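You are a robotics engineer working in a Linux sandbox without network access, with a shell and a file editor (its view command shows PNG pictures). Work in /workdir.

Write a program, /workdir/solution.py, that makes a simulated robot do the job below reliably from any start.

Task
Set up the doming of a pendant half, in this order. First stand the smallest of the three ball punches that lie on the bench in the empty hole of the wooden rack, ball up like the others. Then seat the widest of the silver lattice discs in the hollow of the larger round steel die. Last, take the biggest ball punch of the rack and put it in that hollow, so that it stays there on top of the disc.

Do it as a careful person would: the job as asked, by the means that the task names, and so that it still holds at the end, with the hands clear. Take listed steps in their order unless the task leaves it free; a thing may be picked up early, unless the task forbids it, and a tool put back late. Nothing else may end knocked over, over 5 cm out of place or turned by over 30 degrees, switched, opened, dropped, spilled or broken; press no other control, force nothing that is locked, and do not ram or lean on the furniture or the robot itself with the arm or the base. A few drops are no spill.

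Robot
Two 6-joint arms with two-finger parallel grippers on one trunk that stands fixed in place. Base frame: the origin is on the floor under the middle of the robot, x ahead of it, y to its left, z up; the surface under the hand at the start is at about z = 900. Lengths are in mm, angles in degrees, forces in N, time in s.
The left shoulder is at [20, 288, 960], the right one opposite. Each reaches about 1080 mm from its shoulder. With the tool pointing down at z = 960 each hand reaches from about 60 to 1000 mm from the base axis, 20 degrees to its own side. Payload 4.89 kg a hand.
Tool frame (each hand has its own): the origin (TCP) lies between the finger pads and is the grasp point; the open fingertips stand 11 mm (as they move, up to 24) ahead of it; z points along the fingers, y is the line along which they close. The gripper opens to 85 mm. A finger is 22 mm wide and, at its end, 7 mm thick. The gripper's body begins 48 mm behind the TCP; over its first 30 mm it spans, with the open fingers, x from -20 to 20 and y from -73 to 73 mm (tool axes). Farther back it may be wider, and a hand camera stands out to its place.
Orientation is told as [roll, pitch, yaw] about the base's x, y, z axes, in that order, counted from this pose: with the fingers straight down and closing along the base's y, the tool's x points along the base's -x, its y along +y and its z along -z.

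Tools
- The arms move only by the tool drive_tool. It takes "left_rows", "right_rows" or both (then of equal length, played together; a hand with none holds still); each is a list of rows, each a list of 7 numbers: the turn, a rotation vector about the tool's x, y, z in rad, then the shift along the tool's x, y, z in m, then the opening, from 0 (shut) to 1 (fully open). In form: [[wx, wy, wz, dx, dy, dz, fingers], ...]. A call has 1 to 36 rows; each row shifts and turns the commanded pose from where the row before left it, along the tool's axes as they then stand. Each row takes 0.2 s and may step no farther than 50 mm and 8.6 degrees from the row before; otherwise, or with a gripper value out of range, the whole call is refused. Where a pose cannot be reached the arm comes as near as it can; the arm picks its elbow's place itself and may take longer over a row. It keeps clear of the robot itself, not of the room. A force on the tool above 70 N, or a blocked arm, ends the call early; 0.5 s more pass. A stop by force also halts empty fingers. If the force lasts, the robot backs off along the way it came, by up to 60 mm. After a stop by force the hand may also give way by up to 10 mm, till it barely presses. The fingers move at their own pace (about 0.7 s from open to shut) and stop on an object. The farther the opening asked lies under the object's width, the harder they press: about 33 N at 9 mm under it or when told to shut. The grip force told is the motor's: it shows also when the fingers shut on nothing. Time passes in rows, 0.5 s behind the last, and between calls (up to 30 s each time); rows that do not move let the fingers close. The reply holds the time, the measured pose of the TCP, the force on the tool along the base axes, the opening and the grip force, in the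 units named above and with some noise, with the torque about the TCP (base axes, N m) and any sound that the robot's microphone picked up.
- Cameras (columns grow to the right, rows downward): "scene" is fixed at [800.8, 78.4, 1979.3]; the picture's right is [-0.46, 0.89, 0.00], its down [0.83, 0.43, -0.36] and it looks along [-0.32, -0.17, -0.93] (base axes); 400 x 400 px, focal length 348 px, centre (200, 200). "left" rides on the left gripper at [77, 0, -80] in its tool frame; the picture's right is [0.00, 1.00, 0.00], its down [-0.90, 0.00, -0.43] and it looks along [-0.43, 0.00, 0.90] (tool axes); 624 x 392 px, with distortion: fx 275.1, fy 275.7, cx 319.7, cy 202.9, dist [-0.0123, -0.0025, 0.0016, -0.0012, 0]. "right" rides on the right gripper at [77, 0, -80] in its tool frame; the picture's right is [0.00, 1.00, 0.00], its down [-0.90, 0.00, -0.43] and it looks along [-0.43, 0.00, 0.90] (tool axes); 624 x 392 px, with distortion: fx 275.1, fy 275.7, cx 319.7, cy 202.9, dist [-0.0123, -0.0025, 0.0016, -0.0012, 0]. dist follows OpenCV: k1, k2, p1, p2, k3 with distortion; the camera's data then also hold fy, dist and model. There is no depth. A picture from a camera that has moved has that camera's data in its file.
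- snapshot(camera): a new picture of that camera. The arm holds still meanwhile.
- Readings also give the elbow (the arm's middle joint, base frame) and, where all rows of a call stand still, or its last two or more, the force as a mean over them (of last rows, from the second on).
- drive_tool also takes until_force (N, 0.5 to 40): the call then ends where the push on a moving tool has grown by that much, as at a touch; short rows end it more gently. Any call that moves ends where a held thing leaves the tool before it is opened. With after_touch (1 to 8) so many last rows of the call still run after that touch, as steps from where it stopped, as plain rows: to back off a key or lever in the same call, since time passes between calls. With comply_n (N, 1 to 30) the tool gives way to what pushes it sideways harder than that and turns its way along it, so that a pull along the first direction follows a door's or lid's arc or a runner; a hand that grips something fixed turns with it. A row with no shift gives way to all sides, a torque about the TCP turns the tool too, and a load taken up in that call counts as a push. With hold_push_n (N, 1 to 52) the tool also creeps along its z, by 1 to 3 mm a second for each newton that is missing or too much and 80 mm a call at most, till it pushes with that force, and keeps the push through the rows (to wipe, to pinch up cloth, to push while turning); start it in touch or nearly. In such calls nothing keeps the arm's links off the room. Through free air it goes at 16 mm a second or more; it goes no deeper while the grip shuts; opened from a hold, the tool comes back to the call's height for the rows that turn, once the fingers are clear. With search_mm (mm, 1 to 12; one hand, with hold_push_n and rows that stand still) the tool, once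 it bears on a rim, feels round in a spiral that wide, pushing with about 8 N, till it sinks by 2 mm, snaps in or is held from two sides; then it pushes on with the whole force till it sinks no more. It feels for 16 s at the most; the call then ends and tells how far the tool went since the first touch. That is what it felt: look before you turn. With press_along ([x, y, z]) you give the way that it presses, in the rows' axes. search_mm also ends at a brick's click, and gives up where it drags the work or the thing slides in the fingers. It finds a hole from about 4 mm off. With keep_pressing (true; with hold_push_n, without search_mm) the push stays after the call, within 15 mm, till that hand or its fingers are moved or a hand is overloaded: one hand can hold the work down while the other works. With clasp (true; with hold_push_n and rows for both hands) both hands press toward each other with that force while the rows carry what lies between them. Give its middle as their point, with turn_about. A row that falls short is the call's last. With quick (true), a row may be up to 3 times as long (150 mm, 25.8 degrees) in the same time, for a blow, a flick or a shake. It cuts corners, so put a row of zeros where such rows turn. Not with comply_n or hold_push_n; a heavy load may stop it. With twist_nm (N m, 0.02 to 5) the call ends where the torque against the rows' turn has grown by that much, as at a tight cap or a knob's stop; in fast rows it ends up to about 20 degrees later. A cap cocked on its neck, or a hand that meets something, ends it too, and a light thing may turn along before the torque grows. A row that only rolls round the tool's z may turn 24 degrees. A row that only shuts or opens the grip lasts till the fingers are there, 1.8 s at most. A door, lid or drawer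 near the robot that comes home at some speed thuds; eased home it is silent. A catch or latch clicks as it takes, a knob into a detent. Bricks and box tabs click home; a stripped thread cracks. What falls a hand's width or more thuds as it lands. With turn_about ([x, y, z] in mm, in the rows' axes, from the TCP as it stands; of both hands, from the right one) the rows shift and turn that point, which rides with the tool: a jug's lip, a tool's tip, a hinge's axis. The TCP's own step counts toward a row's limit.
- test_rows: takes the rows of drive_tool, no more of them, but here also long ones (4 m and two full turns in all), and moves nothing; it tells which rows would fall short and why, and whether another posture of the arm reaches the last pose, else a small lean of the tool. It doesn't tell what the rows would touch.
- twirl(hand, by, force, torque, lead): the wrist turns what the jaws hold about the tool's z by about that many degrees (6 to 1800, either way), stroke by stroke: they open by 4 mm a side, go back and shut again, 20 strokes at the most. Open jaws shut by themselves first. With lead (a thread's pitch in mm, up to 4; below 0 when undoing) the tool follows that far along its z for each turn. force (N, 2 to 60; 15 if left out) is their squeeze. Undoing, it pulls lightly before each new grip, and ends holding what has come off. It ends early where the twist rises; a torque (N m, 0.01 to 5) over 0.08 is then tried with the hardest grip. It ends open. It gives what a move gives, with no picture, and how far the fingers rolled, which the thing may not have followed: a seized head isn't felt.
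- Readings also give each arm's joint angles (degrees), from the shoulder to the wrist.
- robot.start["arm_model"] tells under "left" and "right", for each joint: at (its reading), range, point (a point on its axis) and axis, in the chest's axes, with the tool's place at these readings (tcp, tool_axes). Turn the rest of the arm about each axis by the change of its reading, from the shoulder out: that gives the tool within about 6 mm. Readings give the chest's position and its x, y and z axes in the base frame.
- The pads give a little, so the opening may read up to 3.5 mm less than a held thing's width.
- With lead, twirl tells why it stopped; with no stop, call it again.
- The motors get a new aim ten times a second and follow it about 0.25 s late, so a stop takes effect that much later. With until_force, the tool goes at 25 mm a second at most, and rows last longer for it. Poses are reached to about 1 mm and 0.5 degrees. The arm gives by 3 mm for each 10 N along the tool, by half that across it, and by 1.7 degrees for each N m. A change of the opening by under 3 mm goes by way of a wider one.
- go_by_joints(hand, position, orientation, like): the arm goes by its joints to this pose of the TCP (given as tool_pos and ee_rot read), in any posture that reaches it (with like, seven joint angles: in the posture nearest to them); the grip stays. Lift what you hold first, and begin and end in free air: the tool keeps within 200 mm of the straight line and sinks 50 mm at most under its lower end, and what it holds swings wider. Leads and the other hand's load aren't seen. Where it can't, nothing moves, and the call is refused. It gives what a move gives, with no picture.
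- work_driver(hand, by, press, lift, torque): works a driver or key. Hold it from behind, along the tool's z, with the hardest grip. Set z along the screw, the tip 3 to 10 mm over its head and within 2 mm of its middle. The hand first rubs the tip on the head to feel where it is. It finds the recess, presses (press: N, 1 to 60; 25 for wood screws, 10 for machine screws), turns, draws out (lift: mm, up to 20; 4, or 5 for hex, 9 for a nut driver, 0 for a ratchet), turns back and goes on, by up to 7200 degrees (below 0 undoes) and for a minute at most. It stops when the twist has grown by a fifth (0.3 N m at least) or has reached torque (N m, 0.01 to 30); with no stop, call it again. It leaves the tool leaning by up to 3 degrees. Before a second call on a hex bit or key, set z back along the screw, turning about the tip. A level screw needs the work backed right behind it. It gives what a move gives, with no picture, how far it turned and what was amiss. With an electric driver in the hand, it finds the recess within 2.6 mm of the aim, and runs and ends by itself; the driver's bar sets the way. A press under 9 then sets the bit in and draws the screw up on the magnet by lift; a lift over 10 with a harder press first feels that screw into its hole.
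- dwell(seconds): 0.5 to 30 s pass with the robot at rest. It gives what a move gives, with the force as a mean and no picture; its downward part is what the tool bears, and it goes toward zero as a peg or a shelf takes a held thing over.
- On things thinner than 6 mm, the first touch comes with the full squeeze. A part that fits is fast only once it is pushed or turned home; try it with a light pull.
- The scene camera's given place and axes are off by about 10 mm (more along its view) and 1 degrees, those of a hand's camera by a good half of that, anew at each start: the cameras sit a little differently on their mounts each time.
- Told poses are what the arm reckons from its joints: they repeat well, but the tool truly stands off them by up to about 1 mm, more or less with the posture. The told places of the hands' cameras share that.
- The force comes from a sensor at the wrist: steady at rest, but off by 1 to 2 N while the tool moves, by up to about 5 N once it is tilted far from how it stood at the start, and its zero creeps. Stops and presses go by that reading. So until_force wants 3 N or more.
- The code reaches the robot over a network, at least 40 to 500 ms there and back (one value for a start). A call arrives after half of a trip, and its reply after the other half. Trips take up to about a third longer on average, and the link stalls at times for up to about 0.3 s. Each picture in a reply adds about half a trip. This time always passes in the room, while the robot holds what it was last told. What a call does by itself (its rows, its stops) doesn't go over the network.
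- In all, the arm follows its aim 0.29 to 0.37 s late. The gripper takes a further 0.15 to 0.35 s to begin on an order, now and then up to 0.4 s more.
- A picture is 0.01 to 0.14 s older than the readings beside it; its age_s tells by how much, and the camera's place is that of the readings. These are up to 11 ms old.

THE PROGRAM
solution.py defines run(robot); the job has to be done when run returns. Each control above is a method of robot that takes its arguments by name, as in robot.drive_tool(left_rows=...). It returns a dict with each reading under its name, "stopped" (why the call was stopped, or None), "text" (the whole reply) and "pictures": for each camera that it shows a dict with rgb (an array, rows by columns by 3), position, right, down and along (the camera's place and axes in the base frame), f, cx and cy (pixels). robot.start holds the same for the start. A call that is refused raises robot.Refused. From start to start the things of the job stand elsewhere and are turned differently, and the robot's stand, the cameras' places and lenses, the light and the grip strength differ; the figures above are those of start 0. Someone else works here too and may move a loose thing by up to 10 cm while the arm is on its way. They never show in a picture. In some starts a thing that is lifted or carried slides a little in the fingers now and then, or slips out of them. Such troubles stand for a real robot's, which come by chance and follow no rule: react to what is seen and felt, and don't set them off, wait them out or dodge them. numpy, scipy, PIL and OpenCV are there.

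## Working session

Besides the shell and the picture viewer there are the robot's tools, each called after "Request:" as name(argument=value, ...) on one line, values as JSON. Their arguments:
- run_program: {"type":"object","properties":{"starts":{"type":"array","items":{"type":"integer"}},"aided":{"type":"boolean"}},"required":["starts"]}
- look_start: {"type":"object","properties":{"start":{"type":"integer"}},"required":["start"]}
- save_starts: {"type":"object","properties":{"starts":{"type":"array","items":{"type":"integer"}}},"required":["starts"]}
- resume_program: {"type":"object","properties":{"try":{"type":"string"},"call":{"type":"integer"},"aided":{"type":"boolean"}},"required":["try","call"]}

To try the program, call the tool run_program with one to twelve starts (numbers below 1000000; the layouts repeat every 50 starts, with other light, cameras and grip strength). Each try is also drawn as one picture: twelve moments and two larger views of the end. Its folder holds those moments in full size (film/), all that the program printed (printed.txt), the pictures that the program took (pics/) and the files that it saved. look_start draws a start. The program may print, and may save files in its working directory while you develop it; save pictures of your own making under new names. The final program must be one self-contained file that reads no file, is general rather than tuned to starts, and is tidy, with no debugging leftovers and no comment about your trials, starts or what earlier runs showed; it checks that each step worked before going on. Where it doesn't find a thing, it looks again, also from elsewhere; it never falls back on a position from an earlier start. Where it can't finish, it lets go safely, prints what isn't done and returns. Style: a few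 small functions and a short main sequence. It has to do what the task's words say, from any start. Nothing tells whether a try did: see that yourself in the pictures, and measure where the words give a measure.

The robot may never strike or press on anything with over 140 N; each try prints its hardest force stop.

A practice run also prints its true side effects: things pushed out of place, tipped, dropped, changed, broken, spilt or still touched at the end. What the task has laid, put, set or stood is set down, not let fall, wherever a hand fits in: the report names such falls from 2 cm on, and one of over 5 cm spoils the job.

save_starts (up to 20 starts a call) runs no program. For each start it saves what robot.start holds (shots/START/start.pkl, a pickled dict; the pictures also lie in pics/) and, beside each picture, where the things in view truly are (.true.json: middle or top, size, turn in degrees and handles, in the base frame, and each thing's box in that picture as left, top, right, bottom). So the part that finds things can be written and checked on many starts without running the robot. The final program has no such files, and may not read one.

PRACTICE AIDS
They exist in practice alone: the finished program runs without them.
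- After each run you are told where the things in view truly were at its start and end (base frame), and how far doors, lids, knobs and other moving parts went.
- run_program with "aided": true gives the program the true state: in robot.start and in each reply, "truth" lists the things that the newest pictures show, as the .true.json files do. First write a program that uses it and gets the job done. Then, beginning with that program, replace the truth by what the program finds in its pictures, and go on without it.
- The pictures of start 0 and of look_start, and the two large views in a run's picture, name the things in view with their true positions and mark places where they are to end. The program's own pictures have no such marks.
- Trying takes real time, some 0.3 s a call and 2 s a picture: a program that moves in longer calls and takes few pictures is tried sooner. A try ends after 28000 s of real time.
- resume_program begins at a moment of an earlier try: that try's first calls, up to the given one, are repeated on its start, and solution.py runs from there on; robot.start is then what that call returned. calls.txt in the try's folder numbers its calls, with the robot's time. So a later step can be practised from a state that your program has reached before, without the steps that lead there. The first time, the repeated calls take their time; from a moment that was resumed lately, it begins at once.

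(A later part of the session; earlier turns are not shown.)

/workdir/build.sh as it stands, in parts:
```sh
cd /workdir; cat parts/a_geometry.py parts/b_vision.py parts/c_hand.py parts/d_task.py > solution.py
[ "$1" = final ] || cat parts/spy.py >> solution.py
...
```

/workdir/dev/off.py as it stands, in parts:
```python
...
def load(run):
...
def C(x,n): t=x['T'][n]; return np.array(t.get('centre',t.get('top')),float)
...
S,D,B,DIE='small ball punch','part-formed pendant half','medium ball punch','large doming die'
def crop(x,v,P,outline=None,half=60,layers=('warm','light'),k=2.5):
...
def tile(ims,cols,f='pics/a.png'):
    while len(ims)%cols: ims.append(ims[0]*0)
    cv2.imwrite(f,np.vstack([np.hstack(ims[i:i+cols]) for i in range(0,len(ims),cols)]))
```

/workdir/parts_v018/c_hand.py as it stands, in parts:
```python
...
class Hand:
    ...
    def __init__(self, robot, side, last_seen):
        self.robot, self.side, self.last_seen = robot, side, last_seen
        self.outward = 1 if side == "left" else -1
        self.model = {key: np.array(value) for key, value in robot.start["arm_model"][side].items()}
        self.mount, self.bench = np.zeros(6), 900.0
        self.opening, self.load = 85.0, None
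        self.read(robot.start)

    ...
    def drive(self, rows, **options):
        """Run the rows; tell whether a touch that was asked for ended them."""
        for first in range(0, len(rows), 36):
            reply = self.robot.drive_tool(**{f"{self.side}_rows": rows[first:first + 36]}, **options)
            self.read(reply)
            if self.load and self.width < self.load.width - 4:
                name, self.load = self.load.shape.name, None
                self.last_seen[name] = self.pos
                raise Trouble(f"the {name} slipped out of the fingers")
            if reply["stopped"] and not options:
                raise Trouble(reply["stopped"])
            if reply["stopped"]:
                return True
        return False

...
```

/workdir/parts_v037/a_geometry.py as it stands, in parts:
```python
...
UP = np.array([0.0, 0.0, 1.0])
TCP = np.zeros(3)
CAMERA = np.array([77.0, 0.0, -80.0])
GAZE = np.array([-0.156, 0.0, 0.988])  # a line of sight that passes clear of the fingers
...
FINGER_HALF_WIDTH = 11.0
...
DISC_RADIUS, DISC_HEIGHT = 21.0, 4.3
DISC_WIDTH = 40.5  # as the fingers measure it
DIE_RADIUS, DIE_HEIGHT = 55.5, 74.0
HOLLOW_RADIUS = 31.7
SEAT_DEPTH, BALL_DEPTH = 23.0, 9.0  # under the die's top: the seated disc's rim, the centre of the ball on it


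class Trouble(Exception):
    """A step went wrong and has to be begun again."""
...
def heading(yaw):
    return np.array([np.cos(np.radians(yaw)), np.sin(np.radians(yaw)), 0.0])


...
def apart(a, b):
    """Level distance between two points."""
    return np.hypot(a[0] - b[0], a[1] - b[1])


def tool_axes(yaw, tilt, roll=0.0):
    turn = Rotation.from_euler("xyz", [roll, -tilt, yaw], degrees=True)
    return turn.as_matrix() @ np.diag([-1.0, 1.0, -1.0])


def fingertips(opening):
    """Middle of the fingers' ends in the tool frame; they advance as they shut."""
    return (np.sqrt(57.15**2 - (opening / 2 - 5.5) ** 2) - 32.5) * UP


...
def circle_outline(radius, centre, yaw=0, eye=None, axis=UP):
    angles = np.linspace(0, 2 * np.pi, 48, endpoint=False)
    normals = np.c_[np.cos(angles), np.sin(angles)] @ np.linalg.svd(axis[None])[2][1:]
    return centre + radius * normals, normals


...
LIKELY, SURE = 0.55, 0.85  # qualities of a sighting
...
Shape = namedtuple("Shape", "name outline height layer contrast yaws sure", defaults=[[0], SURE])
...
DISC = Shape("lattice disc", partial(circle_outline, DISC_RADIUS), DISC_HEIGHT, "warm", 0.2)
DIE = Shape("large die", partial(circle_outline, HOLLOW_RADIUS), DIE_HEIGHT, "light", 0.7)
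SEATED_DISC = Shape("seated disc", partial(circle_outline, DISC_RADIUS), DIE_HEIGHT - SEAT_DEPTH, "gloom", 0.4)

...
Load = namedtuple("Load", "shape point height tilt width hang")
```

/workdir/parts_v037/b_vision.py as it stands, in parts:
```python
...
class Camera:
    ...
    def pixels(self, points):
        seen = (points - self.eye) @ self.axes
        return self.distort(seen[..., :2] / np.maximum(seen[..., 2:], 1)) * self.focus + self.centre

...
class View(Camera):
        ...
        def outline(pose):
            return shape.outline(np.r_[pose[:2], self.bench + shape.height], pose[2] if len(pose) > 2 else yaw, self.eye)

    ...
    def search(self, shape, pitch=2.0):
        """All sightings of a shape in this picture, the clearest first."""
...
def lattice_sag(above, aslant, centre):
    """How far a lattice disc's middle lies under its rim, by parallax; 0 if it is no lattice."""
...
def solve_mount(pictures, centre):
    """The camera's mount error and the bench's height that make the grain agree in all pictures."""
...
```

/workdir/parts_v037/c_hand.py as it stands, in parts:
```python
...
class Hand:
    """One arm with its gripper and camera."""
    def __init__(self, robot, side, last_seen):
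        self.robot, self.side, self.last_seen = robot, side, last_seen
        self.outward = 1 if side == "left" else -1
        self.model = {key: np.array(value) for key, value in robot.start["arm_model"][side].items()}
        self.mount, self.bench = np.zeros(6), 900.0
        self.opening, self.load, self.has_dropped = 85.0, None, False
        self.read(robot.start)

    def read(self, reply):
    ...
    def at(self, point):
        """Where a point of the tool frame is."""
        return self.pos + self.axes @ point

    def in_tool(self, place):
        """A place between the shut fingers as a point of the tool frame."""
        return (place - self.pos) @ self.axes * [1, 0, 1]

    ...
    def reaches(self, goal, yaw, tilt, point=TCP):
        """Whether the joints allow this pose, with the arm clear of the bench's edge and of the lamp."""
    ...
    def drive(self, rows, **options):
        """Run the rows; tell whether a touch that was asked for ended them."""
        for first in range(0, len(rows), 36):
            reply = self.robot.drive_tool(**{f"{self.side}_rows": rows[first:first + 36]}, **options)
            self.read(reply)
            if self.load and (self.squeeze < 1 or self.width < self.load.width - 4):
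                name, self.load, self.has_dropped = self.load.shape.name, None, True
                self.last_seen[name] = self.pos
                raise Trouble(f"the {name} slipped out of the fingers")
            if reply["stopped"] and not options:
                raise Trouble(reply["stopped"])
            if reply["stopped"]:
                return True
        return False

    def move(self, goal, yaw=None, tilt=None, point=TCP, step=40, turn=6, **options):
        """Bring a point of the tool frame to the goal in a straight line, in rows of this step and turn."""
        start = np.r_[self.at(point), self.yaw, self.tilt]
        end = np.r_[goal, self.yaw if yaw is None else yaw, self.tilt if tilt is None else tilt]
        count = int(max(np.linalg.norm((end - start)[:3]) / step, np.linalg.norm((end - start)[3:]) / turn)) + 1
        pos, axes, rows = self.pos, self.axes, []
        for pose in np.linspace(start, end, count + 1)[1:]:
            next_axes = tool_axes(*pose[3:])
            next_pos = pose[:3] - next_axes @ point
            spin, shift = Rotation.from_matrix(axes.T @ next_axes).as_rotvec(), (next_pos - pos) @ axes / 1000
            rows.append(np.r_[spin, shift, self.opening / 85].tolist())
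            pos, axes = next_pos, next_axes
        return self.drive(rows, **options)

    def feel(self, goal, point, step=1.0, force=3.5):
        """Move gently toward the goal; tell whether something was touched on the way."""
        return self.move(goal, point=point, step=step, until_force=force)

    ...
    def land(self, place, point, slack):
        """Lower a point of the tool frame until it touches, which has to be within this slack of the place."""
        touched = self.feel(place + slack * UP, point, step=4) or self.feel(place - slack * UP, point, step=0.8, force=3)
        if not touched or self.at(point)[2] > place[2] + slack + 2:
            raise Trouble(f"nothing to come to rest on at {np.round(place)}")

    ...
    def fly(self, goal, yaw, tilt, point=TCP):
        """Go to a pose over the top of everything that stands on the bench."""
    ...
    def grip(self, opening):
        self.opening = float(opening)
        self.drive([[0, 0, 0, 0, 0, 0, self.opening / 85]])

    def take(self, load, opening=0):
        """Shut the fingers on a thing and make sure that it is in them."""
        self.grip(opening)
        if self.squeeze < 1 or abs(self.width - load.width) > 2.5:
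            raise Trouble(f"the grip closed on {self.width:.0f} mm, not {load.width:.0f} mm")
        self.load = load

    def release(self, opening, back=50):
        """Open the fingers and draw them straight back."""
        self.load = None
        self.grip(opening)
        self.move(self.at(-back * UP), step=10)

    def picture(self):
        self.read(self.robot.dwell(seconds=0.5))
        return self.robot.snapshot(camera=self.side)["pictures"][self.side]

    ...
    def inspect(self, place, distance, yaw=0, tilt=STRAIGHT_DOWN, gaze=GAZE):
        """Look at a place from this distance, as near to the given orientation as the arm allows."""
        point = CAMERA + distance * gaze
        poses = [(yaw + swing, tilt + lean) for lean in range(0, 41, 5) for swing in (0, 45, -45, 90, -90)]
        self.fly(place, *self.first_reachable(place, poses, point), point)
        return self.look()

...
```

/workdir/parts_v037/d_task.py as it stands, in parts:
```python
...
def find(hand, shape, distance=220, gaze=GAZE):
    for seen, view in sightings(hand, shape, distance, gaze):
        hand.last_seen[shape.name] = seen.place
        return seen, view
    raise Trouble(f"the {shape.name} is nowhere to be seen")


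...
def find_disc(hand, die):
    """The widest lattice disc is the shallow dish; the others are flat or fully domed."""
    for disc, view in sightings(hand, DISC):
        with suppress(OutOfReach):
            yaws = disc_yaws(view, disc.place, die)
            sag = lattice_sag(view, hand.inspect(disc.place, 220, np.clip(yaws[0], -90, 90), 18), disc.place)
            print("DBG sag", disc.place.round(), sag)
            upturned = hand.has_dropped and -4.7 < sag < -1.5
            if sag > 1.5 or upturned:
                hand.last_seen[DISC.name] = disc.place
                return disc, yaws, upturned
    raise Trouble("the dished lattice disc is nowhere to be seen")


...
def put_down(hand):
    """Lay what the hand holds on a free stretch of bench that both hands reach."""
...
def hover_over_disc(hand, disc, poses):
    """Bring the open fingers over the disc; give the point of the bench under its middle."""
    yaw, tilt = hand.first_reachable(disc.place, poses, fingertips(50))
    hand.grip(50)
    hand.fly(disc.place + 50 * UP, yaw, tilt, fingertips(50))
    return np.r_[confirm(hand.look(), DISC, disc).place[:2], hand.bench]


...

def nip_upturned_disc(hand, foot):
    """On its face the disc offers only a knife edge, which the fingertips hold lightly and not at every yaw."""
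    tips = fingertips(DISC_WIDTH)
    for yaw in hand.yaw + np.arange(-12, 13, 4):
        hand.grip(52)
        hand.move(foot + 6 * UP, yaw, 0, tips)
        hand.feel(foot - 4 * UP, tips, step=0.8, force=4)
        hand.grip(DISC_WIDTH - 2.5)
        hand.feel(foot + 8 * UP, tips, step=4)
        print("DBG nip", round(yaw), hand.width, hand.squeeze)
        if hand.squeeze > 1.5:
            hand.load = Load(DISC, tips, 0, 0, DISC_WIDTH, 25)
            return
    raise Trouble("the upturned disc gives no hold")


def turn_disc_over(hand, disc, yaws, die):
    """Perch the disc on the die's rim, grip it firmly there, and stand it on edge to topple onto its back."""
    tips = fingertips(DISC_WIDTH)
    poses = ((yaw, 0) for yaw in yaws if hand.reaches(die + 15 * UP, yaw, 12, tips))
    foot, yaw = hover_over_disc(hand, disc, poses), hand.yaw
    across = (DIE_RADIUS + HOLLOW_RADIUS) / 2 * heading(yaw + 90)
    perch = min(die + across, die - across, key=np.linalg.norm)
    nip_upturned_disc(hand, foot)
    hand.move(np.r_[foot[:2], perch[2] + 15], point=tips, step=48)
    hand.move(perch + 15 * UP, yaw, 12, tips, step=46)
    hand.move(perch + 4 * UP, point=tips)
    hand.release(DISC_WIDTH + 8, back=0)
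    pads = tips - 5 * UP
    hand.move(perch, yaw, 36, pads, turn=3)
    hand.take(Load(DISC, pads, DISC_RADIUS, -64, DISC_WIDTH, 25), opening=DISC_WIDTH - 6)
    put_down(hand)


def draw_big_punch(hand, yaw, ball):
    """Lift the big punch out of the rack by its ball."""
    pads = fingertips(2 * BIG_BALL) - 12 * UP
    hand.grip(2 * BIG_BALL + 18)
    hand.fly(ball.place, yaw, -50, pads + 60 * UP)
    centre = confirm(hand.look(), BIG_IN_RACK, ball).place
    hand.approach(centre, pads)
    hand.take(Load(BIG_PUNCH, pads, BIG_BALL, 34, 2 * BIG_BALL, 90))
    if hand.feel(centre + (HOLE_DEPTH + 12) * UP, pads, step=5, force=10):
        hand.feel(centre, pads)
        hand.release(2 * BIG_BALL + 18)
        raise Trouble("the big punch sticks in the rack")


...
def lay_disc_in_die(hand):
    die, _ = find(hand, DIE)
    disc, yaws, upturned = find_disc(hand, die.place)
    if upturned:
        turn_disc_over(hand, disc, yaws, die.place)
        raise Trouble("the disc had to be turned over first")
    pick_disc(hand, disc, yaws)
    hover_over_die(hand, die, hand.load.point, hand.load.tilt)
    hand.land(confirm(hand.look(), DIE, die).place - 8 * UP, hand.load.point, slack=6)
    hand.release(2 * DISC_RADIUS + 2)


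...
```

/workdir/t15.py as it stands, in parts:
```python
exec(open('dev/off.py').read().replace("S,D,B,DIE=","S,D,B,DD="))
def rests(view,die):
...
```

```bash
cd /workdir && cat dev/off.py dev/pick.py dev/intool.py; ls dev
```

```text
import pickle,sys,glob,os,time,numpy as np,cv2
np.set_printoptions(suppress=True,linewidth=170,precision=1)
exec(open('/workdir/parts/a_geometry.py').read()+open('/workdir/parts/b_vision.py').read())
def load(run):
    L=pickle.load(open(run+'/log.pkl','rb')); f=run+'/mounts.pkl'
    if not os.path.exists(f):
        M={}
        for side,y in(('left',200),('right',-200)):
            P=[x['pic'] for x in L if x['side']==side and 'cal' in x['tag']][:8]
            t=time.time(); M[side]=solve_mount(P,np.array([430.,y,900])); print(run,side,M[side][0].round(2),round(M[side][1],2),M[side][2],round(time.time()-t,1))
        pickle.dump(M,open(f,'wb'))
    M=pickle.load(open(f,'rb')); T={}
    for x in L:
        T={**T,**x['truth']}; x['T']=T
        x['v']=(lambda x=x:View(x['pic'],*M[x['side']][:2]))
    return L
def C(x,n): t=x['T'][n]; return np.array(t.get('centre',t.get('top')),float)
RUNS=sorted(glob.glob('/workdir/runs/009_*')+glob.glob('/workdir/runs/010_*'))
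S,D,B,DIE='small ball punch','part-formed pendant half','medium ball punch','large doming die'
def crop(x,v,P,outline=None,half=60,layers=('warm','light'),k=2.5):
    c=v.pixels(P); out=[]
    A=np.array([[k,0,k*(half-c[0])],[0,k,k*(half-c[1])]]); sz=(int(2*half*k),)*2
    ims=[x['pic']['rgb'][...,::-1].copy()]
    for l in layers:
        lo,hi={'warm':(-.3,1),'light':(3.5,6.7),'untan':(-.5,.2),'dark':(-6.7,-3.5)}.get(l,(0,1))
        ims.append(cv2.applyColorMap(np.clip((v.layers[l]-lo)/(hi-lo)*255,0,255).astype(np.uint8),cv2.COLORMAP_TURBO))
    for im in ims:
        o=cv2.warpAffine(im,A,sz,flags=cv2.INTER_CUBIC)
        if outline is not None:
            for p in v.pixels(outline[0]): cv2.circle(o,tuple(np.rint(A@[*p,1]).astype(int)),1,(0,255,0) if im is ims[0] else (255,255,255),-1)
        out.append(o)
    return np.hstack(out)
def tile(ims,cols,f='pics/a.png'):
    while len(ims)%cols: ims.append(ims[0]*0)
    cv2.imwrite(f,np.vstack([np.hstack(ims[i:i+cols]) for i in range(0,len(ims),cols)]))
import pickle,sys,numpy as np,cv2
sys.path.insert(0,'/workdir/dev')
from sheet import sheet
# usage: pick.py out cols scale run:tag[:n] ...
ims=[];cache={}
for a in sys.argv[4:]:
    run,tag,*n=a.split(':')
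    if run not in cache: cache={run:pickle.load(open(f'runs/{run}/log.pkl','rb'))}
    L=cache[run]
    xs=[x for x in L if x['tag']==tag] if not tag.replace('-','').isdigit() else (L[int(tag.split('-')[0]):int(tag.split('-')[-1])+1])
    if n: xs=[xs[int(n[0])]]
    for x in xs:
        im=x['pic']['rgb'][...,::-1].copy(); cv2.putText(im,run[4:]+' '+str([i for i,y in enumerate(L) if y is x][0])+' '+x['tag'][:40],(5,20),0,0.6,(0,255,255),2); ims.append(im)
sheet(ims,sys.argv[1],int(sys.argv[2]),float(sys.argv[3]))
import sys
exec(open('/workdir/dev/off.py').read())
for run in sorted(sum([glob.glob(f'/workdir/runs/{a}*') for a in sys.argv[1:]],[])):
    try: L=pickle.load(open(run+'/log.pkl','rb'))
    except Exception: continue
    print(run)
    for i,x in enumerate(L):
        sd=x['side']; r=x['r']
        if r[sd+'_grip_force']<10: continue
        roll,pitch,yaw=r[sd+'_ee_rot']; A=tool_axes(yaw,-pitch,roll); P=np.array(r[sd+'_tool_pos'])
        for n in (S,D,B):
            t=x['truth'].get(n)
            if t and np.linalg.norm(t['centre']-P)<70: print('  ',i,round(r['time']),x['tag'][:34].ljust(34),n[:6],(t['centre']-P)@A,'tilt',t['tilt'],'yaw',t['yaw'],'hand',round(yaw),round(-pitch),'w',r[sd+'_width'],'g',r[sd+'_grip_force'])
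base.py
cam.py
intool.py
kin.py
layouts.npy
logsheet.py
off.py
pick.py
res.py
sheet.py
slides.py
```

```bash
cd /workdir && for r in 036 035; do echo == $r; cut -c1-150 runs/${r}_start9/printed.txt | head -70; done
```

```text
== 036
home [ 473. -125.  902.] 0
home [ 491. -125.  902.] 180
0 yaw -30 w 38.2 F 3.9 w 38.4 g 1.1 z 923.1 | 38.4/0.1
1 yaw -17 w 37.3 F 3.9 w 38.8 g 4.5 z 923.3 | 38.4/3.4
home [ 473. -121.  902.] 180
 lost stopped in row 12 (r
2 yaw -4 w 36.3 F 4.2 w 36.9 g 2.0 z 923.5 | 36.3/0.1
3 yaw 9 w 38.2 F 3.8 w 38.8 g 1.6 z 923.1 | 38.4/0.2
4 yaw 22 w 37.3 F 3.2 w 39.7 g 6.5 z 922.5 | lost stopped in row 5 (ri
5 yaw -25 w 36.3 F 5.2 w 36.3 g 0.7 z 923.7 | 36.3/0.0
6 yaw -12 w 38.2 F 3.9 w 38.8 g 1.5 z 923.0 | 38.4/0.0
7 yaw 1 w 37.3 F 4.0 w 38.4 g 2.4 z 923.0 | lost stopped in row 4 (ri
8 yaw 14 w 36.3 F 5.4 w 36.9 g 1.1 z 923.7 | 36.3/0.0
9 yaw 27 w 38.2 F 2.6 w 39.7 g 3.2 z 922.4 | 39.7/3.1
home [ 452. -130.  902.] 180
 lost stopped in row 12 (r
10 yaw -20 w 37.3 F 3.6 w 39.1 g 4.1 z 922.6 | 37.5/0.1
11 yaw -7 w 36.3 F 6.0 w 36.9 g 0.7 z 923.6 | 36.3/0.1
12 yaw 6 w 38.2 F 4.0 w 39.1 g 4.7 z 922.8 | lost stopped in row 4 (ri
13 yaw 19 w 37.3 F 6.7 w 35.6 g 1.8 z 923.9 | 37.2/0.0
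14 yaw -28 w 36.3 F 6.2 w 36.9 g 1.0 z 923.6 | 36.3/0.1
15 yaw -15 w 38.2 F 4.2 w 38.8 g 2.3 z 922.9 | 38.4/0.1
16 yaw -2 w 37.3 F 5.3 w 37.5 g 1.5 z 923.5 | 37.2/0.0
17 yaw 11 w 36.3 F 5.9 w 36.9 g 0.5 z 923.6 | 36.3/0.2
18 yaw 24 w 38.2 F 3.7 w 39.1 g 1.5 z 922.5 | 39.1/2.4
   turned 1.4
   down 0.1
   down [ 469.8 -120.4  928.6] -66 38.4 [442.0, -132.0, 902.0] 180
   pivoted 22 0 0.0
   pivoted [ 489.  -112.4  928. ] -66 38.4 [442.0, -132.0, 902.0] 180
home [ 442. -132.  902.] 180

19 yaw -23 w 37.3 F 3.5 w 39.7 g 5.2 z 922.4 | 37.5/0.0
20 yaw -10 w 36.3 F 6.0 w 36.9 g 0.1 z 923.8 | 36.3/0.1
21 yaw 3 w 38.2 F 3.8 w 39.1 g 2.7 z 922.7 | lost stopped in row 5 (ri
22 yaw 16 w 37.3 F 3.2 w 37.2 g 0.5 z 923.7 | 37.2/0.1
23 yaw 29 w 36.3 F 4.1 w 39.7 g 7.6 z 922.5 | 39.7/6.9
   turned 6.8
   down 6.8
   down [ 460.3 -122.1  928.8] -66 39.1 [445.0, -131.0, 919.0] 115
home [ 442. -133.  902.] 180
 lost stopped in row 8 (ri
24 yaw -18 w 38.2 F 3.2 w 39.7 g 3.8 z 922.4 | 39.7/3.6
   turned 0.1
home [ 422. -127.  902.] 180
 lost stopped in row 1 (ri
25 yaw -5 w 37.3 F 5.1 w 37.5 g 1.8 z 923.4 | 37.2/0.0
26 yaw 8 w 36.3 F 3.2 w 39.1 g 8.3 z 922.7 | lost stopped in row 5 (ri
27 yaw 21 w 38.2 F 4.3 w 38.8 g 1.5 z 923.3 | 38.4/0.1
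28 yaw -26 w 37.3 F 5.1 w 37.5 g 2.0 z 923.4 | 37.2/0.0
29 yaw -13 w 36.3 F 5.6 w 37.2 g 3.4 z 923.5 | lost stopped in row 4 (ri
== 035
home [ 473. -125.  902.] 0
home [ 495. -130.  902.] 180
2 yaw 0 push 30 w 36 F 30.4 w 40.0 g 17.2 z 922.1 roll -0.1 | 39.7/11.7([496.0, -129.0, 902.0], 180, -39.0) 39.1/10.8([496.0, -129.0, 902.0], 180, -39
4 yaw 0 push 30 w 34 F 29.8 w 39.1 g 17.6 z 922.4 roll -0.1 | 38.1/13.3([496.0, -130.0, 902.0], 180, -37.0) 35.6/6.4([496.0, -130.0, 902.0], 180, -37.
6 yaw 0 push 15 w 37 F 16.3 w 40.0 g 8.3 z 922.3 roll -0.1 | 40.0/8.2([496.0, -129.0, 903.0], 179, -37.0) 37.2/0.0([496.0, -132.0, 902.0], 180, -36.0)
6 yaw 8 push 30 w 36 F 31.1 w 39.1 g 13.5 z 922.2 roll 0.0 | lost stopped in row 2 (ri
6 yaw 8 push 30 w 34 F 30.4 w 36.3 g 12.0 z 923.4 roll 0.1 | lost stopped in row 1 (ri
6 yaw 8 push 15 w 37 F 16.0 w 38.8 g 7.5 z 922.8 roll -0.1 | lost stopped in row 2 (ri
8 yaw 16 push 30 w 36 F 28.5 w 40.0 g 14.4 z 922.3 roll 0.0 | 39.7/12.6([497.0, -129.0, 902.0], 180, -37.0) 39.1/10.3([497.0, -129.0, 902.0], 180, -37
10 yaw 16 push 30 w 34 F 31.2 w 39.1 g 19.3 z 922.5 roll -0.1 | 37.5/15.4([498.0, -130.0, 902.0], 180, -38.0) 34.7/6.6([498.0, -130.0, 902.0], 180, -3
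12 yaw 16 push 15 w 37 F 14.4 w 39.7 g 7.4 z 922.4 roll 0.0 | 39.7/6.6([498.0, -130.0, 902.0], 180, -38.0) 37.2/0.0([497.0, -131.0, 902.0], 180, -39.0
```

```bash
cd /workdir && python - <<'EOF'
exec(open('/workdir/dev/off.py').read())
import pickle
L=pickle.load(open('runs/038_start9/log.pkl','rb'))
P=[x['pic'] for x in L if x['side']=='right' and 'cal' in x['tag']][:8]
m=solve_mount(P,np.array([430.,-200,900])); print(m)
pickle.dump(m,open('dev/mount9.pkl','wb'))
EOF
ls shots | tr '\n' ' '; ls shots/9; sed -n 58,64p runs/038_start9/calls.txt | cut -c1-100
cat > parts/probe3.py <<'EOF'


def path(h, legs, point):
    """legs: (goal, tilt, count, opening)"""
    pos, axes, rows = h.pos, h.axes, []
    start = np.r_[h.at(point), h.yaw, h.tilt]
    for goal, tilt, count, opening in legs:
        end = np.r_[goal, h.yaw, tilt]
        for pose in np.linspace(start, end, count + 1)[1:]:
            na = tool_axes(*pose[3:]); npos = pose[:3] - na @ point
            rows.append(np.r_[Rotation.from_matrix(axes.T @ na).as_rotvec(), (npos - pos) @ axes / 1000, opening / 85].tolist())
            pos, axes = npos, na
        start = end
    return rows

def run(robot):
    import pickle
    st = pickle.load(open('/workdir/shots/9/start.pkl', 'rb'))
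    robot.start['arm_model'] = st['arm_model']
    h = Hand(robot, "right", {}); h.opening = 55.
    h.mount, h.bench, _ = pickle.load(open('/workdir/dev/mount9.pkl', 'rb'))
    def where(p):
        for d in (220, 300, 380):
            pt = CAMERA + d * GAZE
            h.fly(p, 0, -9, pt)
            r = robot.snapshot(camera='right')
            t = {t['name']: t for t in r['truth']}.get('part-formed pendant half')
            if t: return np.r_[t['centre'][:2], h.bench], t['tilt']
        raise SystemExit('lost')
    def corner(w, t): return fingertips(w) + [np.sign(t) * FINGER_HALF_WIDTH, 0, 0]
    def reflip(foot):
        h.grip(50); h.move(foot + 40 * UP, 0, 36, corner(41, 1)); h.land(foot, corner(50, 1), 5); h.grip(34)
        pt = h.in_tool(foot); h.move(foot + 30 * UP, point=pt, step=10); foot = np.array([440, -160, 900.]); h.move(foot + 30 * UP, 0, -64, pt)
        h.feel(foot + 15 * UP, pt, step=0.8, force=3); h.grip(55); h.move(h.pos + 50 * UP, step=10)
        return foot
    tips = fingertips(DISC_WIDTH)
    def nip(foot):
        log = ''
        for yaw in (0, 4, 8, 12, -4, -8, -12, 0, 4, -4):
            h.grip(52)
            h.move(foot + 4 * UP, yaw, 0, tips)
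            h.feel(foot - 4 * UP, tips, step=1.2, force=4)
            h.grip(38)
            log += f' {h.width}'
            if h.width > 39.5: return True, log
        return False, log
    foot = np.array([490, -125, 900.])
    for i, (tilt, low, sweep, count) in enumerate(VARIANTS):
        foot, t = where(foot)
        while t < 90: foot, t = where(reflip(foot))
        h.grip(52); h.move(foot + 30 * UP, 0, 0, tips)
        ok, log = nip(foot)
        if not ok: print(i, 'no nip', log); h.grip(52); continue
        foot = np.r_[h.at(tips)[:2], h.bench]; a = heading(h.yaw)
        rows = path(h, [(foot + 10 * UP, 0, 1, 38), (foot + 28 * UP, tilt, 5, 38), (foot + low * UP, tilt, 2, 38), (foot + low * UP, tilt, 1, 38), (foot + low * UP + sweep * a, tilt, count, 38)], tips)
        r = robot.drive_tool(right_rows=rows, quick=True); h.read(r)
        out = f"{len(rows)} w {h.width} g {h.squeeze} {(r['stopped'] or '')[11:60]} at {(h.at(tips) - foot).round()} tilt {h.tilt:.0f}"
        h.grip(55); h.move(h.pos + 40 * UP, step=10)
        new, t = where(foot)
        print(i, (tilt, low, sweep, count), log, '|', out, '=>', (new - foot).round(), t); foot = new
VARIANTS = [(-66, 17, 40, 2), (-70, 17, 40, 1), (-66, 14, 30, 1), (-70, 15, 24, 4)] * 4
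EOF
cat parts/a_geometry.py parts/b_vision.py parts/c_hand.py parts/probe3.py > solution.py
```

```text
(array([ 0. ,  0.3, -0.7, -0.5,  2.7,  3. ]), np.float64(899.560998729759), np.int64(5105))
0 1 10 11 12 13 14 15 16 17 18 19 2 20 21 22 23 24 25 26 27 28 29 3 30 31 32 33 34 35 36 37 38 39 4 40 41 42 43 44 45 46 47 48 49 5 6 7 8 9 pics
start.pkl
58 91.9 s drive_tool
59 93.2 s drive_tool
60 95.2 s drive_tool
61 96.7 s drive_tool
62 99.7 s drive_tool
63 103.6 s drive_tool
64 104.8 s dwell
```

Request:
resume_program(try="038_start9", call=62, aided=true)

```text
start 9: the program crashed; ended at 345 s after 177 calls; force stops 0; side effects: none; picture: runs/040_start9/film.png
truly, at the start (base frame, mm): small ball punch middle [380.0, 100.0, 910.0], turned -90.0 degrees; second rack hole top [510.0, 268.0, 908.0], turned -90.0 degrees; part-formed pendant half middle [475.0, -119.0, 902.0], turned -154.0 degrees; large doming die hollow top [800.0, -250.0, 943.0], turned -90.0 degrees; medium ball punch middle [510.0, 216.0, 955.0], turned -90.0 degrees; large doming die middle [800.0, -250.0, 937.0], turned -90.0 degrees; medium doming die middle [510.0, 20.0, 926.0], turned -90.0 degrees; smaller ball punch middle [510.0, 320.0, 952.0], turned -90.0 degrees; slim ball punch middle [510.0, 372.0, 951.0], turned -90.0 degrees; punch rack middle [510.0, 320.0, 920.0], turned -90.0 degrees
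truly, at the end (base frame, mm): 
truly, parts that move: chain-nose pliers handle turns from 0 (shut) to 28 (open) degrees: 0 at the start, 0 to 0 on the way, 0 at the end
0 (-66, 17, 40, 2)  39.7 | 11 w 38.1 g 0.1 row 11 (right hand): the held thing left the tool at [-0. -1. 16.] tilt -66 => [-7. -2.  0.] 180
1 (-70, 17, 40, 1)  39.1 39.7 | 10 w 37.5 g 0.0 row 8 (right hand): the held thing left the tool; at [ 1. -0. 24.] tilt -68 => [-17.  -1.   0.] 180
2 (-66, 14, 30, 1)  39.7 | 10 w 37.5 g 0.1  at [30.  0. 12.] tilt -66 => [-8.  1.  0.] 180
3 (-70, 15, 24, 4)  39.1 40.0 | 13 w 38.1 g 0.0 row 6 (right hand): the held thing left the tool; at [-3.  2. 21.] tilt -41 => [-6.  3.  0.] 180
4 (-66, 17, 40, 2)  39.1 39.7 | 11 w 41.5 g 0.0 row 10 (right hand): the held thing left the tool at [ 0.  0. 15.] tilt -66 => [-6. -1.  0.] 180
5 (-70, 17, 40, 1)  39.7 | 10 w 41.5 g 0.1 row 3 (right hand): the held thing left the tool; at [-2. -1.  9.] tilt -2 => [-0. -3.  0.] 180
6 (-66, 14, 30, 1)  39.1 39.7 | 10 w 28.5 g 0.0 row 3 (right hand): the held thing left the tool; at [2. 0. 8.] tilt -5 => [1. 0. 0.] 180
7 (-70, 15, 24, 4)  39.1 39.7 | 13 w 38.4 g 0.0 row 9 (right hand): the held thing left the tool; at [ 0. -0. 22.] tilt -69 => [-20.  -0.   0.] 180
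lost
```

```bash
cd /workdir && python - <<'EOF'
s=open('parts/probe3.py').read()
i=s.index("    def nip(foot):")
s=s[:i]+'''    foot = np.array([490, -125, 900.]); foot, t = where(foot)
    h.grip(52); h.move(foot + 30 * UP, 0, 0, tips); yaw = 0
    for i in range(72):
        w = (38.0, 38.6, 39.1)[i % 3]; push = (4, 9)[i // 3 % 2]
        h.grip(50)
        h.move(foot + 3 * UP, yaw, 0, tips)
        h.feel(foot - 8 * UP, tips, step=1.2, force=push)
        z = h.pos[2]
        h.grip(w); out = f'{i} y{yaw} w{w} p{push} z{z} {h.width}/{h.squeeze} |'
        h.feel(foot + 8 * UP, tips, step=4); n = 0
        while h.squeeze > 0.6 and n < 12:
            out += f' {h.width}/{h.squeeze}' if n in (0, 1, 2, 4, 7, 11) else ''; h.read(robot.dwell(seconds=0.8)); n += 1
        print(out, 'HELD %d' % n if n else '')
        if n: h.feel(foot + 1 * UP, tips, step=2)
        else: yaw = (yaw + 5 + 12) % 24 - 12
        if i % 8 == 7:
            h.grip(50); h.move(h.pos + 40 * UP); seen = h.inspect(foot, 220).search(DISC)[0]; foot = np.r_[seen.place[:2], h.bench]; h.move(foot + 30 * UP, yaw, 0, tips)
'''
open('parts/probe4.py','w').write(s)
EOF
cat parts/a_geometry.py parts/b_vision.py parts/c_hand.py parts/probe4.py > solution.py
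```

```text
(no output)
```

Request:
resume_program(try="038_start9", call=62, aided=true)

```text
start 9: the program crashed; ended at 498 s after 279 calls; force stops 0; side effects: pendant is still touched; picture: runs/041_start9/film.png
truly, at the start (base frame, mm): small ball punch middle [380.0, 100.0, 910.0], turned -90.0 degrees; second rack hole top [510.0, 268.0, 908.0], turned -90.0 degrees; part-formed pendant half middle [475.0, -119.0, 902.0], turned -154.0 degrees; large doming die hollow top [800.0, -250.0, 943.0], turned -90.0 degrees; medium ball punch middle [510.0, 216.0, 955.0], turned -90.0 degrees; large doming die middle [800.0, -250.0, 937.0], turned -90.0 degrees; medium doming die middle [510.0, 20.0, 926.0], turned -90.0 degrees; smaller ball punch middle [510.0, 320.0, 952.0], turned -90.0 degrees; slim ball punch middle [510.0, 372.0, 951.0], turned -90.0 degrees; punch rack middle [510.0, 320.0, 920.0], turned -90.0 degrees
truly, at the end (base frame, mm): small ball punch middle [380.0, 100.0, 910.0], turned -90.0 degrees; second rack hole top [510.0, 268.0, 908.0], turned -90.0 degrees; part-formed pendant half middle [480.0, -128.0, 902.0], turned -26.0 degrees; large doming die hollow top [800.0, -250.0, 943.0], turned -90.0 degrees; medium ball punch middle [510.0, 216.0, 955.0], turned -90.0 degrees; large doming die middle [800.0, -250.0, 937.0], turned -90.0 degrees; medium doming die middle [510.0, 20.0, 926.0], turned -90.0 degrees; blued steel bar middle [686.0, -141.0, 907.0], turned 89.0 degrees; chain-nose pliers handle middle [686.0, -195.0, 904.0], turned to 0.0 degrees (shut 0.0, open 28.0); chain-nose pliers middle [714.0, -196.0, 905.0], turned -76.0 degrees; swage block middle [732.0, -121.0, 926.0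], turned 173.0 degrees; abrasive sheet middle [742.0, 43.0, 900.0], its own corners [[602.0, 158.0, 900.0], [602.0, -72.0, 901.0], [882.0, -72.0, 901.0], [882.0, 158.0, 900.0]], 100% lying open; finished pendant half middle [732.0, -319.0, 904.0], turned -80.0 degrees; binding wire spool middle [510.0, -475.0, 925.0], turned -90.0 degrees; largest ball punch middle [823.0, -118.0, 925.0], turned -27.0 degrees; smaller ball punch middle [510.0, 320.0, 952.0], turned -90.0 degrees
truly, parts that move: chain-nose pliers handle turns from 0 (shut) to 28 (open) degrees: 0 at the start, 0 to 0 on the way, 0 at the end
0 y0 w38.0 p4 z920.9 39.7/3.6 | 39.7/3.7 39.7/3.5 39.7/3.7 39.7/3.2 39.7/3.2 39.7/3.8 HELD 12
1 y0 w38.6 p4 z920.8 39.7/1.3 | 39.7/0.8 39.7/1.7 39.7/1.1 39.7/1.3 39.7/1.3 39.7/1.7 HELD 12
2 y0 w39.1 p4 z920.7 39.7/1.4 | 
3 y5 w38.0 p9 z920.5 48.7/0.1 | 39.7/3.2 38.8/1.7 38.8/1.1 38.8/0.8 38.8/1.3 38.8/1.1 HELD 12
4 y5 w38.6 p9 z920.9 40.0/3.7 | 40.0/2.5 40.0/3.4 40.0/3.3 40.0/2.9 40.0/2.7 40.0/2.9 HELD 12
5 y5 w39.1 p9 z920.7 40.0/1.1 | 
6 y10 w38.0 p4 z920.7 38.1/1.1 | 
7 y-9 w38.6 p4 z920.7 38.8/1.9 | 
8 y-4 w39.1 p4 z920.8 38.8/0.3 | 
9 y1 w38.0 p9 z921.0 39.1/4.4 | 38.8/2.0 38.8/2.2 38.8/2.9 38.8/2.9 38.4/1.6 38.4/1.9 HELD 12
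10 y1 w38.6 p9 z920.6 39.1/3.8 | 39.7/2.6 HELD 1
11 y1 w39.1 p9 z920.7 39.7/0.9 | 
12 y6 w38.0 p4 z920.6 40.0/4.5 | 40.0/4.4 40.0/4.1 39.7/2.6 HELD 3
13 y6 w38.6 p4 z920.5 39.7/3.8 | 40.0/3.3 40.0/3.2 40.0/3.6 39.7/3.1 HELD 6
14 y6 w39.1 p4 z920.6 40.0/0.3 | 
15 y11 w38.0 p9 z920.7 38.4/1.2 | 
16 y-8 w38.6 p9 z920.9 39.7/2.9 | 
17 y-3 w39.1 p9 z920.8 39.7/2.4 | 
18 y2 w38.0 p4 z920.9 39.1/3.2 | 
19 y7 w38.6 p4 z920.9 40.0/3.0 | 39.7/2.6 39.7/2.2 39.7/2.3 39.7/2.0 HELD 6
20 y7 w39.1 p4 z920.8 40.0/1.9 | 40.0/1.3 HELD 1
21 y7 w38.0 p9 z920.8 39.7/3.6 | 39.1/3.5 HELD 1
22 y7 w38.6 p9 z920.8 39.7/3.7 | 39.7/3.0 39.1/2.2 HELD 2
23 y7 w39.1 p9 z920.7 39.7/0.9 | 39.7/1.2 40.0/1.2 39.7/0.9 HELD 3
24 y7 w38.0 p4 z921.1 39.7/4.7 | 
25 y-12 w38.6 p4 z920.8 39.1/2.9 | 
26 y-7 w39.1 p4 z920.9 40.0/0.9 | 
27 y-2 w38.0 p9 z920.7 37.5/2.5 | 
28 y3 w38.6 p9 z920.6 37.2/3.3 | 
29 y8 w39.1 p9 z920.9 39.7/0.8 | 
Traceback (most recent call last):
  File "solution.py", line 553, in run
    h.grip(w); out = f'{i} y{yaw} w{w} p{push} z{z} {h.width}/{h.squeeze} |'
    ~~~~~~^^^
  File "solution.py", line 466, in grip
    self.drive([[0, 0, 0, 0, 0, 0, self.opening / 85]])
    ~~~~~~~~~~^^^^^^^^^^^^^^^^^^^^^^^^^^^^^^^^^^^^^^^^^
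  File "solution.py", line 410, in drive
    raise Trouble(reply["stopped"])
<run_path>.Trouble: stopped in row 1 (right hand): the held thing left the tool; the commanded pose is now the measured one
```

```bash
cd /workdir && python - <<'EOF'
exec(open('/workdir/dev/off.py').read().replace("S,D,B,DIE=","S,D,B,DD="))
ims=[]
for run in ['runs/039_start120','runs/039_start119','runs/037_start9']:
    L=load(run)
    n='medium doming die'
    best=[]
    for i,x in enumerate(L):
        if n in x['truth'] and i>=16:
            v=x['v'](); c=C(x,n)+[0,0,26]; p=v.pixels(c)
            if 40<p[0]<580 and 40<p[1]<230: best.append((np.linalg.norm(v.eye-c)+2*apart(v.eye,c),i))
    best.sort()
    for _,i in best[:2]:
        x=L[i]; v=x['v'](); c=C(x,n)+[0,0,26]
        ims.append(crop(x,v,c,np.array([np.vstack([circle_outline(r,c)[0][::3] for r in (22,39)])]),half=50,layers=('light',),k=3))
print(x['truth'][n], x['T'][DD], x['T']['binding wire spool'])
tile(ims,2)
EOF
```

```text
runs/039_start120 left [ -0.2  -0.6  -0.1   0.7  -0.8 -16.4] 899.96 4784 5.1
runs/039_start120 right [ 0.1  0.6  0.8 -0.8  5.8 -3.4] 899.95 5414 5.1
runs/039_start119 left [ 0.1  0.1  0.4  1.2 -0.7  1.8] 899.8 3337 4.1
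runs/039_start119 right [ 0.1  0.6 -0.2 -6.8  2.5 -8.1] 899.01 5683 5.3
runs/037_start9 left [-0.1  0.3 -0.3  3.5 -1.5  2.3] 899.66 3037 4.1
runs/037_start9 right [ 0.1  0.3 -0.7 -0.5  3.1  2.8] 899.84 5081 4.9
{'name': 'medium doming die', 'centre': [510.0, 20.0, 926.0], 'size': [87.0, 87.0, 52.0], 'yaw': -90.0, 'tilt': 0, 'foot_top_z': [900.0, 952.0]} {'name': 'large doming die', 'centre': [800.0, -250.0, 937.0], 'size': [111.0, 111.0, 74.0], 'yaw': -90.0, 'tilt': 0, 'foot_top_z': [900.0, 974.0]} {'name': 'binding wire spool', 'centre': [510.0, -475.0, 925.0], 'size': [33.0, 33.0, 50.0], 'yaw': -90.0, 'tilt': 0, 'foot_top_z': [900.0, 950.0]}
```

View /workdir/pics/a.png

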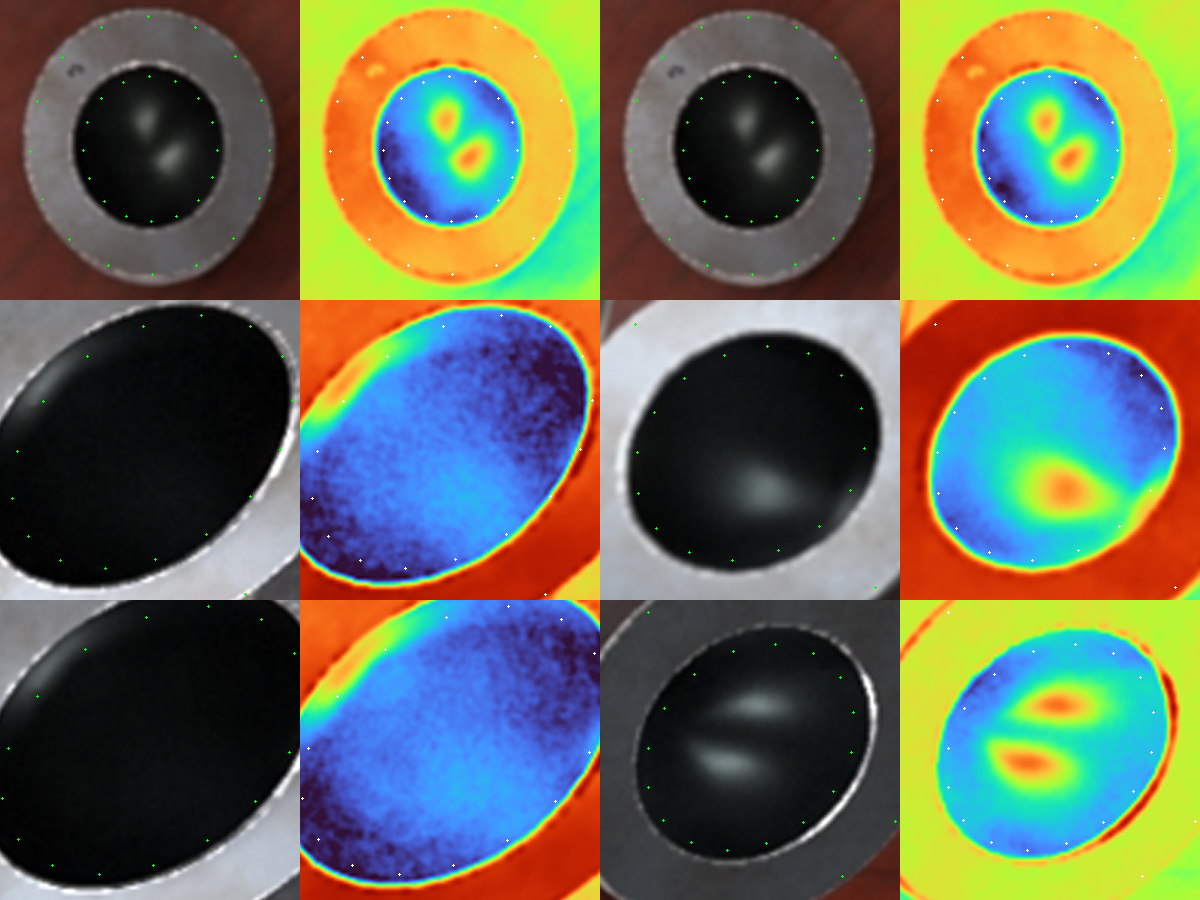

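```bash
cd /workdir && python - <<'EOF'
import re
def sub(f,a,b):
    s=open(f).read(); assert s.count(a)==1,(f,a,s.count(a)); open(f,'w').write(s.replace(a,b))
A,C,D='parts/a_geometry.py','parts/c_hand.py','parts/d_task.py'
sub(A,"HOLLOW_RADIUS = 31.7\n","HOLLOW_RADIUS = 31.7\nSMALL_DIE_HEIGHT, SMALL_HOLLOW_RADIUS, PERCH_RADIUS = 52.0, 25.0, 29.0\n")
sub(A,'SEATED_DISC = ','SMALL_DIE = Shape("small die", partial(circle_outline, SMALL_HOLLOW_RADIUS), SMALL_DIE_HEIGHT, "light", 0.7)\nSEATED_DISC = ')
sub(C,"self.opening, self.load, self.has_dropped = 85.0, None, False","self.opening, self.load = 85.0, None")
sub(C,"""                name, self.load, self.has_dropped = self.load.shape.name, None, True
""","""                name, self.load = self.load.shape.name, None
""")
s=open(C).read()
i,j=s.index("    def move(self"),s.index("    def feel(self")
s=s[:i]+'''    def move(self, goal, yaw=None, tilt=None, point=TCP, step=40, turn=6, via=(), **options):
        """Bring a point of the tool frame to the goal in straight lines, in rows of this step and turn."""
        poses = [np.r_[self.at(point), self.yaw, self.tilt]]
        for place in (*via, goal):
            end = np.r_[place, self.yaw if yaw is None else yaw, self.tilt if tilt is None else tilt]
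            way = end - poses[-1]
            count = int(max(np.linalg.norm(way[:3]) / step, np.linalg.norm(way[3:]) / turn)) + 1
            poses.extend(np.linspace(poses[-1], end, count + 1)[1:])
        pos, axes, rows = self.pos, self.axes, []
        for pose in poses[1:]:
            next_axes = tool_axes(*pose[3:])
            next_pos = pose[:3] - next_axes @ point
            spin, shift = Rotation.from_matrix(axes.T @ next_axes).as_rotvec(), (next_pos - pos) @ axes / 1000
            rows.append(np.r_[spin, shift, self.opening / 85].tolist())
            pos, axes = next_pos, next_axes
        return self.drive(rows, **options)

'''+s[j:]
open(C,'w').write(s)
sub(C,"self.drive([[0, 0, 0, 0, 0, 0, self.opening / 85]])","self.drive([[0, 0, 0, 0, 0, 0, self.opening / 85]] * 3)")
sub(C,'''    def picture(self):
        self.read(self.robot.dwell(seconds=0.5))
''','''    def rest(self, seconds):
        self.read(self.robot.dwell(seconds=seconds))

    def picture(self):
        self.rest(0.5)
''')
s=open(D).read()
i,j=s.index("def nip_upturned_disc"),s.index("def draw_big_punch")
s=s[:i]+'''def nip_upturned_disc(hand, foot):
    """On its face the disc offers only a knife edge: nip it at one yaw after another until a nip bears it."""
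    tips = fingertips(DISC_WIDTH)
    for yaw in hand.yaw + np.tile(np.arange(-12, 13, 3), 2):
        hand.grip(50)
        hand.move(foot + 3 * UP, yaw, 0, tips)
        hand.feel(foot - 8 * UP, tips, step=1.2, force=4)
        with suppress(Trouble):
            hand.grip(DISC_WIDTH - 2.3)
            hand.move(foot + 8 * UP, point=tips, step=4)
        hand.rest(3)
        print("DBG nip", round(yaw), hand.width, hand.squeeze)
        if hand.width > DISC_WIDTH - 1.05:
            hand.load = Load(DISC, tips, 0, 0, DISC_WIDTH, 25)
            return
    raise Trouble("the upturned disc gives no hold")


def turn_disc_over(hand, disc, yaws):
    """Perch the disc on the small die's rim, grip it firmly there, and stand it on edge to topple onto its back."""
    die, _ = find(hand, SMALL_DIE)
    foot = hover_over_disc(hand, disc, ((yaw, 0) for yaw in yaws if hand.reaches(die.place, yaw, 36)))
    nip_upturned_disc(hand, foot)
    tips, perch = hand.load.point, die.place - PERCH_RADIUS * heading(hand.yaw + 90)
    way = [np.r_[place[:2], hand.bench + DIE_HEIGHT + 15] for place in (foot, perch)]
    try:
        hand.move(perch + 4 * UP, point=tips, step=48, via=way)
    except Trouble:
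        if apart(hand.at(tips), perch) > 5:
            raise
    hand.release(DISC_WIDTH + 10, back=0)
    pads = tips - 5 * UP
    hand.move(perch, tilt=36, point=pads, turn=3)
    hand.take(Load(DISC, pads, DISC_RADIUS, -64, DISC_WIDTH, 25), opening=DISC_WIDTH - 6)
    put_down(hand)


'''+s[j:]
open(D,'w').write(s)
sub(D,"upturned = hand.has_dropped and -4.7 < sag < -1.5\n            if sag > 1.5 or upturned:","upturned = DISC.name in hand.last_seen and -4.7 < sag < -2.2\n            if sag > 2.2 or upturned:")
sub(D,'''    if upturned:
        turn_disc_over(hand, disc, yaws, die.place)
        raise Trouble("the disc had to be turned over first")
''','''    if upturned:
        return turn_disc_over(hand, disc, yaws)
''')
EOF
python - <<'EOF'
exec(open('/workdir/dev/off.py').read().replace("S,D,B,DIE=","S,D,B,DD="))
ims=[]
for run in ['runs/039_start123','runs/039_start124']:
    L=load(run)
    for i,x in enumerate(L):
        if x['tag'].startswith('look<inspect<find_disc'):
            a,b=L[i-1]['v'](),x['v']()
            seen=[s for s in a.search(DISC) if s.quality>SURE]
            s=min(seen,key=lambda s:np.linalg.norm(a.pixels(s.place)-[320,120]))
            print(run,i,s,lattice_sag(a,b,s.place),a.eye,b.eye,L[i-1]['r']['right_ee_rot'],x['r']['right_ee_rot'])
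            ims+= [crop(L[i-1],a,s.place,DISC.outline(s.place),half=40,layers=(),k=3),crop(x,b,s.place,DISC.outline(s.place),half=40,layers=(),k=3)]
tile(ims,6)
EOF
```

```text
runs/039_start123 left [-0.  -0.4  0.6  1.2  0.1 -3.1] 900.84 3660 4.3
runs/039_start123 right [ 0.5 -0.5 -0.4  4.8  3.6 -5.4] 899.67 5679 5.2
runs/039_start123 31 Sighting(place=array([ 564.3, -637.4,  904. ]), yaw=0, quality=np.float32(1.0)) 1.5 [ 565.8 -491.  1077.7] [ 581.3 -488.4 1073.6] [0.2, -31.2, -90.1] [-0.2, -32.8, -94.6]
runs/039_start123 34 Sighting(place=array([ 559.7, -427.3,  904. ]), yaw=0, quality=np.float32(0.9807485)) 0.0 [ 558.3 -413.4 1130.3] [ 458.7 -414.5 1105.5] [-0.1, 9.1, 0.0] [0.2, -18.1, -4.7]
runs/039_start123 38 Sighting(place=array([ 666.5, -278.5,  904. ]), yaw=0, quality=np.float32(1.0)) 3.5 [ 667.5 -272.8 1129.5] [ 566.4 -274.4 1105. ] [0.1, 9.1, 0.1] [0.3, -18.0, 0.1]
runs/039_start123 46 Sighting(place=array([ 686.5, -186.8,  904. ]), yaw=0, quality=np.float32(1.0)) 3.5 [ 689.  -181.  1129.7] [ 584.5 -182.3 1106.2] [0.3, 9.1, 0.0] [-0.1, -18.1, 0.3]
runs/039_start124 left [-0.1 -0.1 -0.8 -4.6 -0.6  7.3] 900.31 3913 4.5
runs/039_start124 right [ 0.3  0.1 -0.3 -2.2 -1.9 -4.3] 898.99 6200 5.4
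runs/039_start124 30 Sighting(place=array([ 564.8, -637.3,  903.3]), yaw=0, quality=np.float32(1.0)) 0.5 [ 560.3 -492.7 1072. ] [ 576.1 -486.6 1066.4] [0.2, -30.9, -89.9] [0.1, -33.3, -95.2]
runs/039_start124 33 Sighting(place=array([ 658.1, -228.2,  903.3]), yaw=0, quality=np.float32(1.0)) 3.5 [ 655.2 -230.6 1126.8] [ 554.1 -229.9 1100.3] [0.1, 9.1, 0.1] [0.2, -18.0, -0.4]
```

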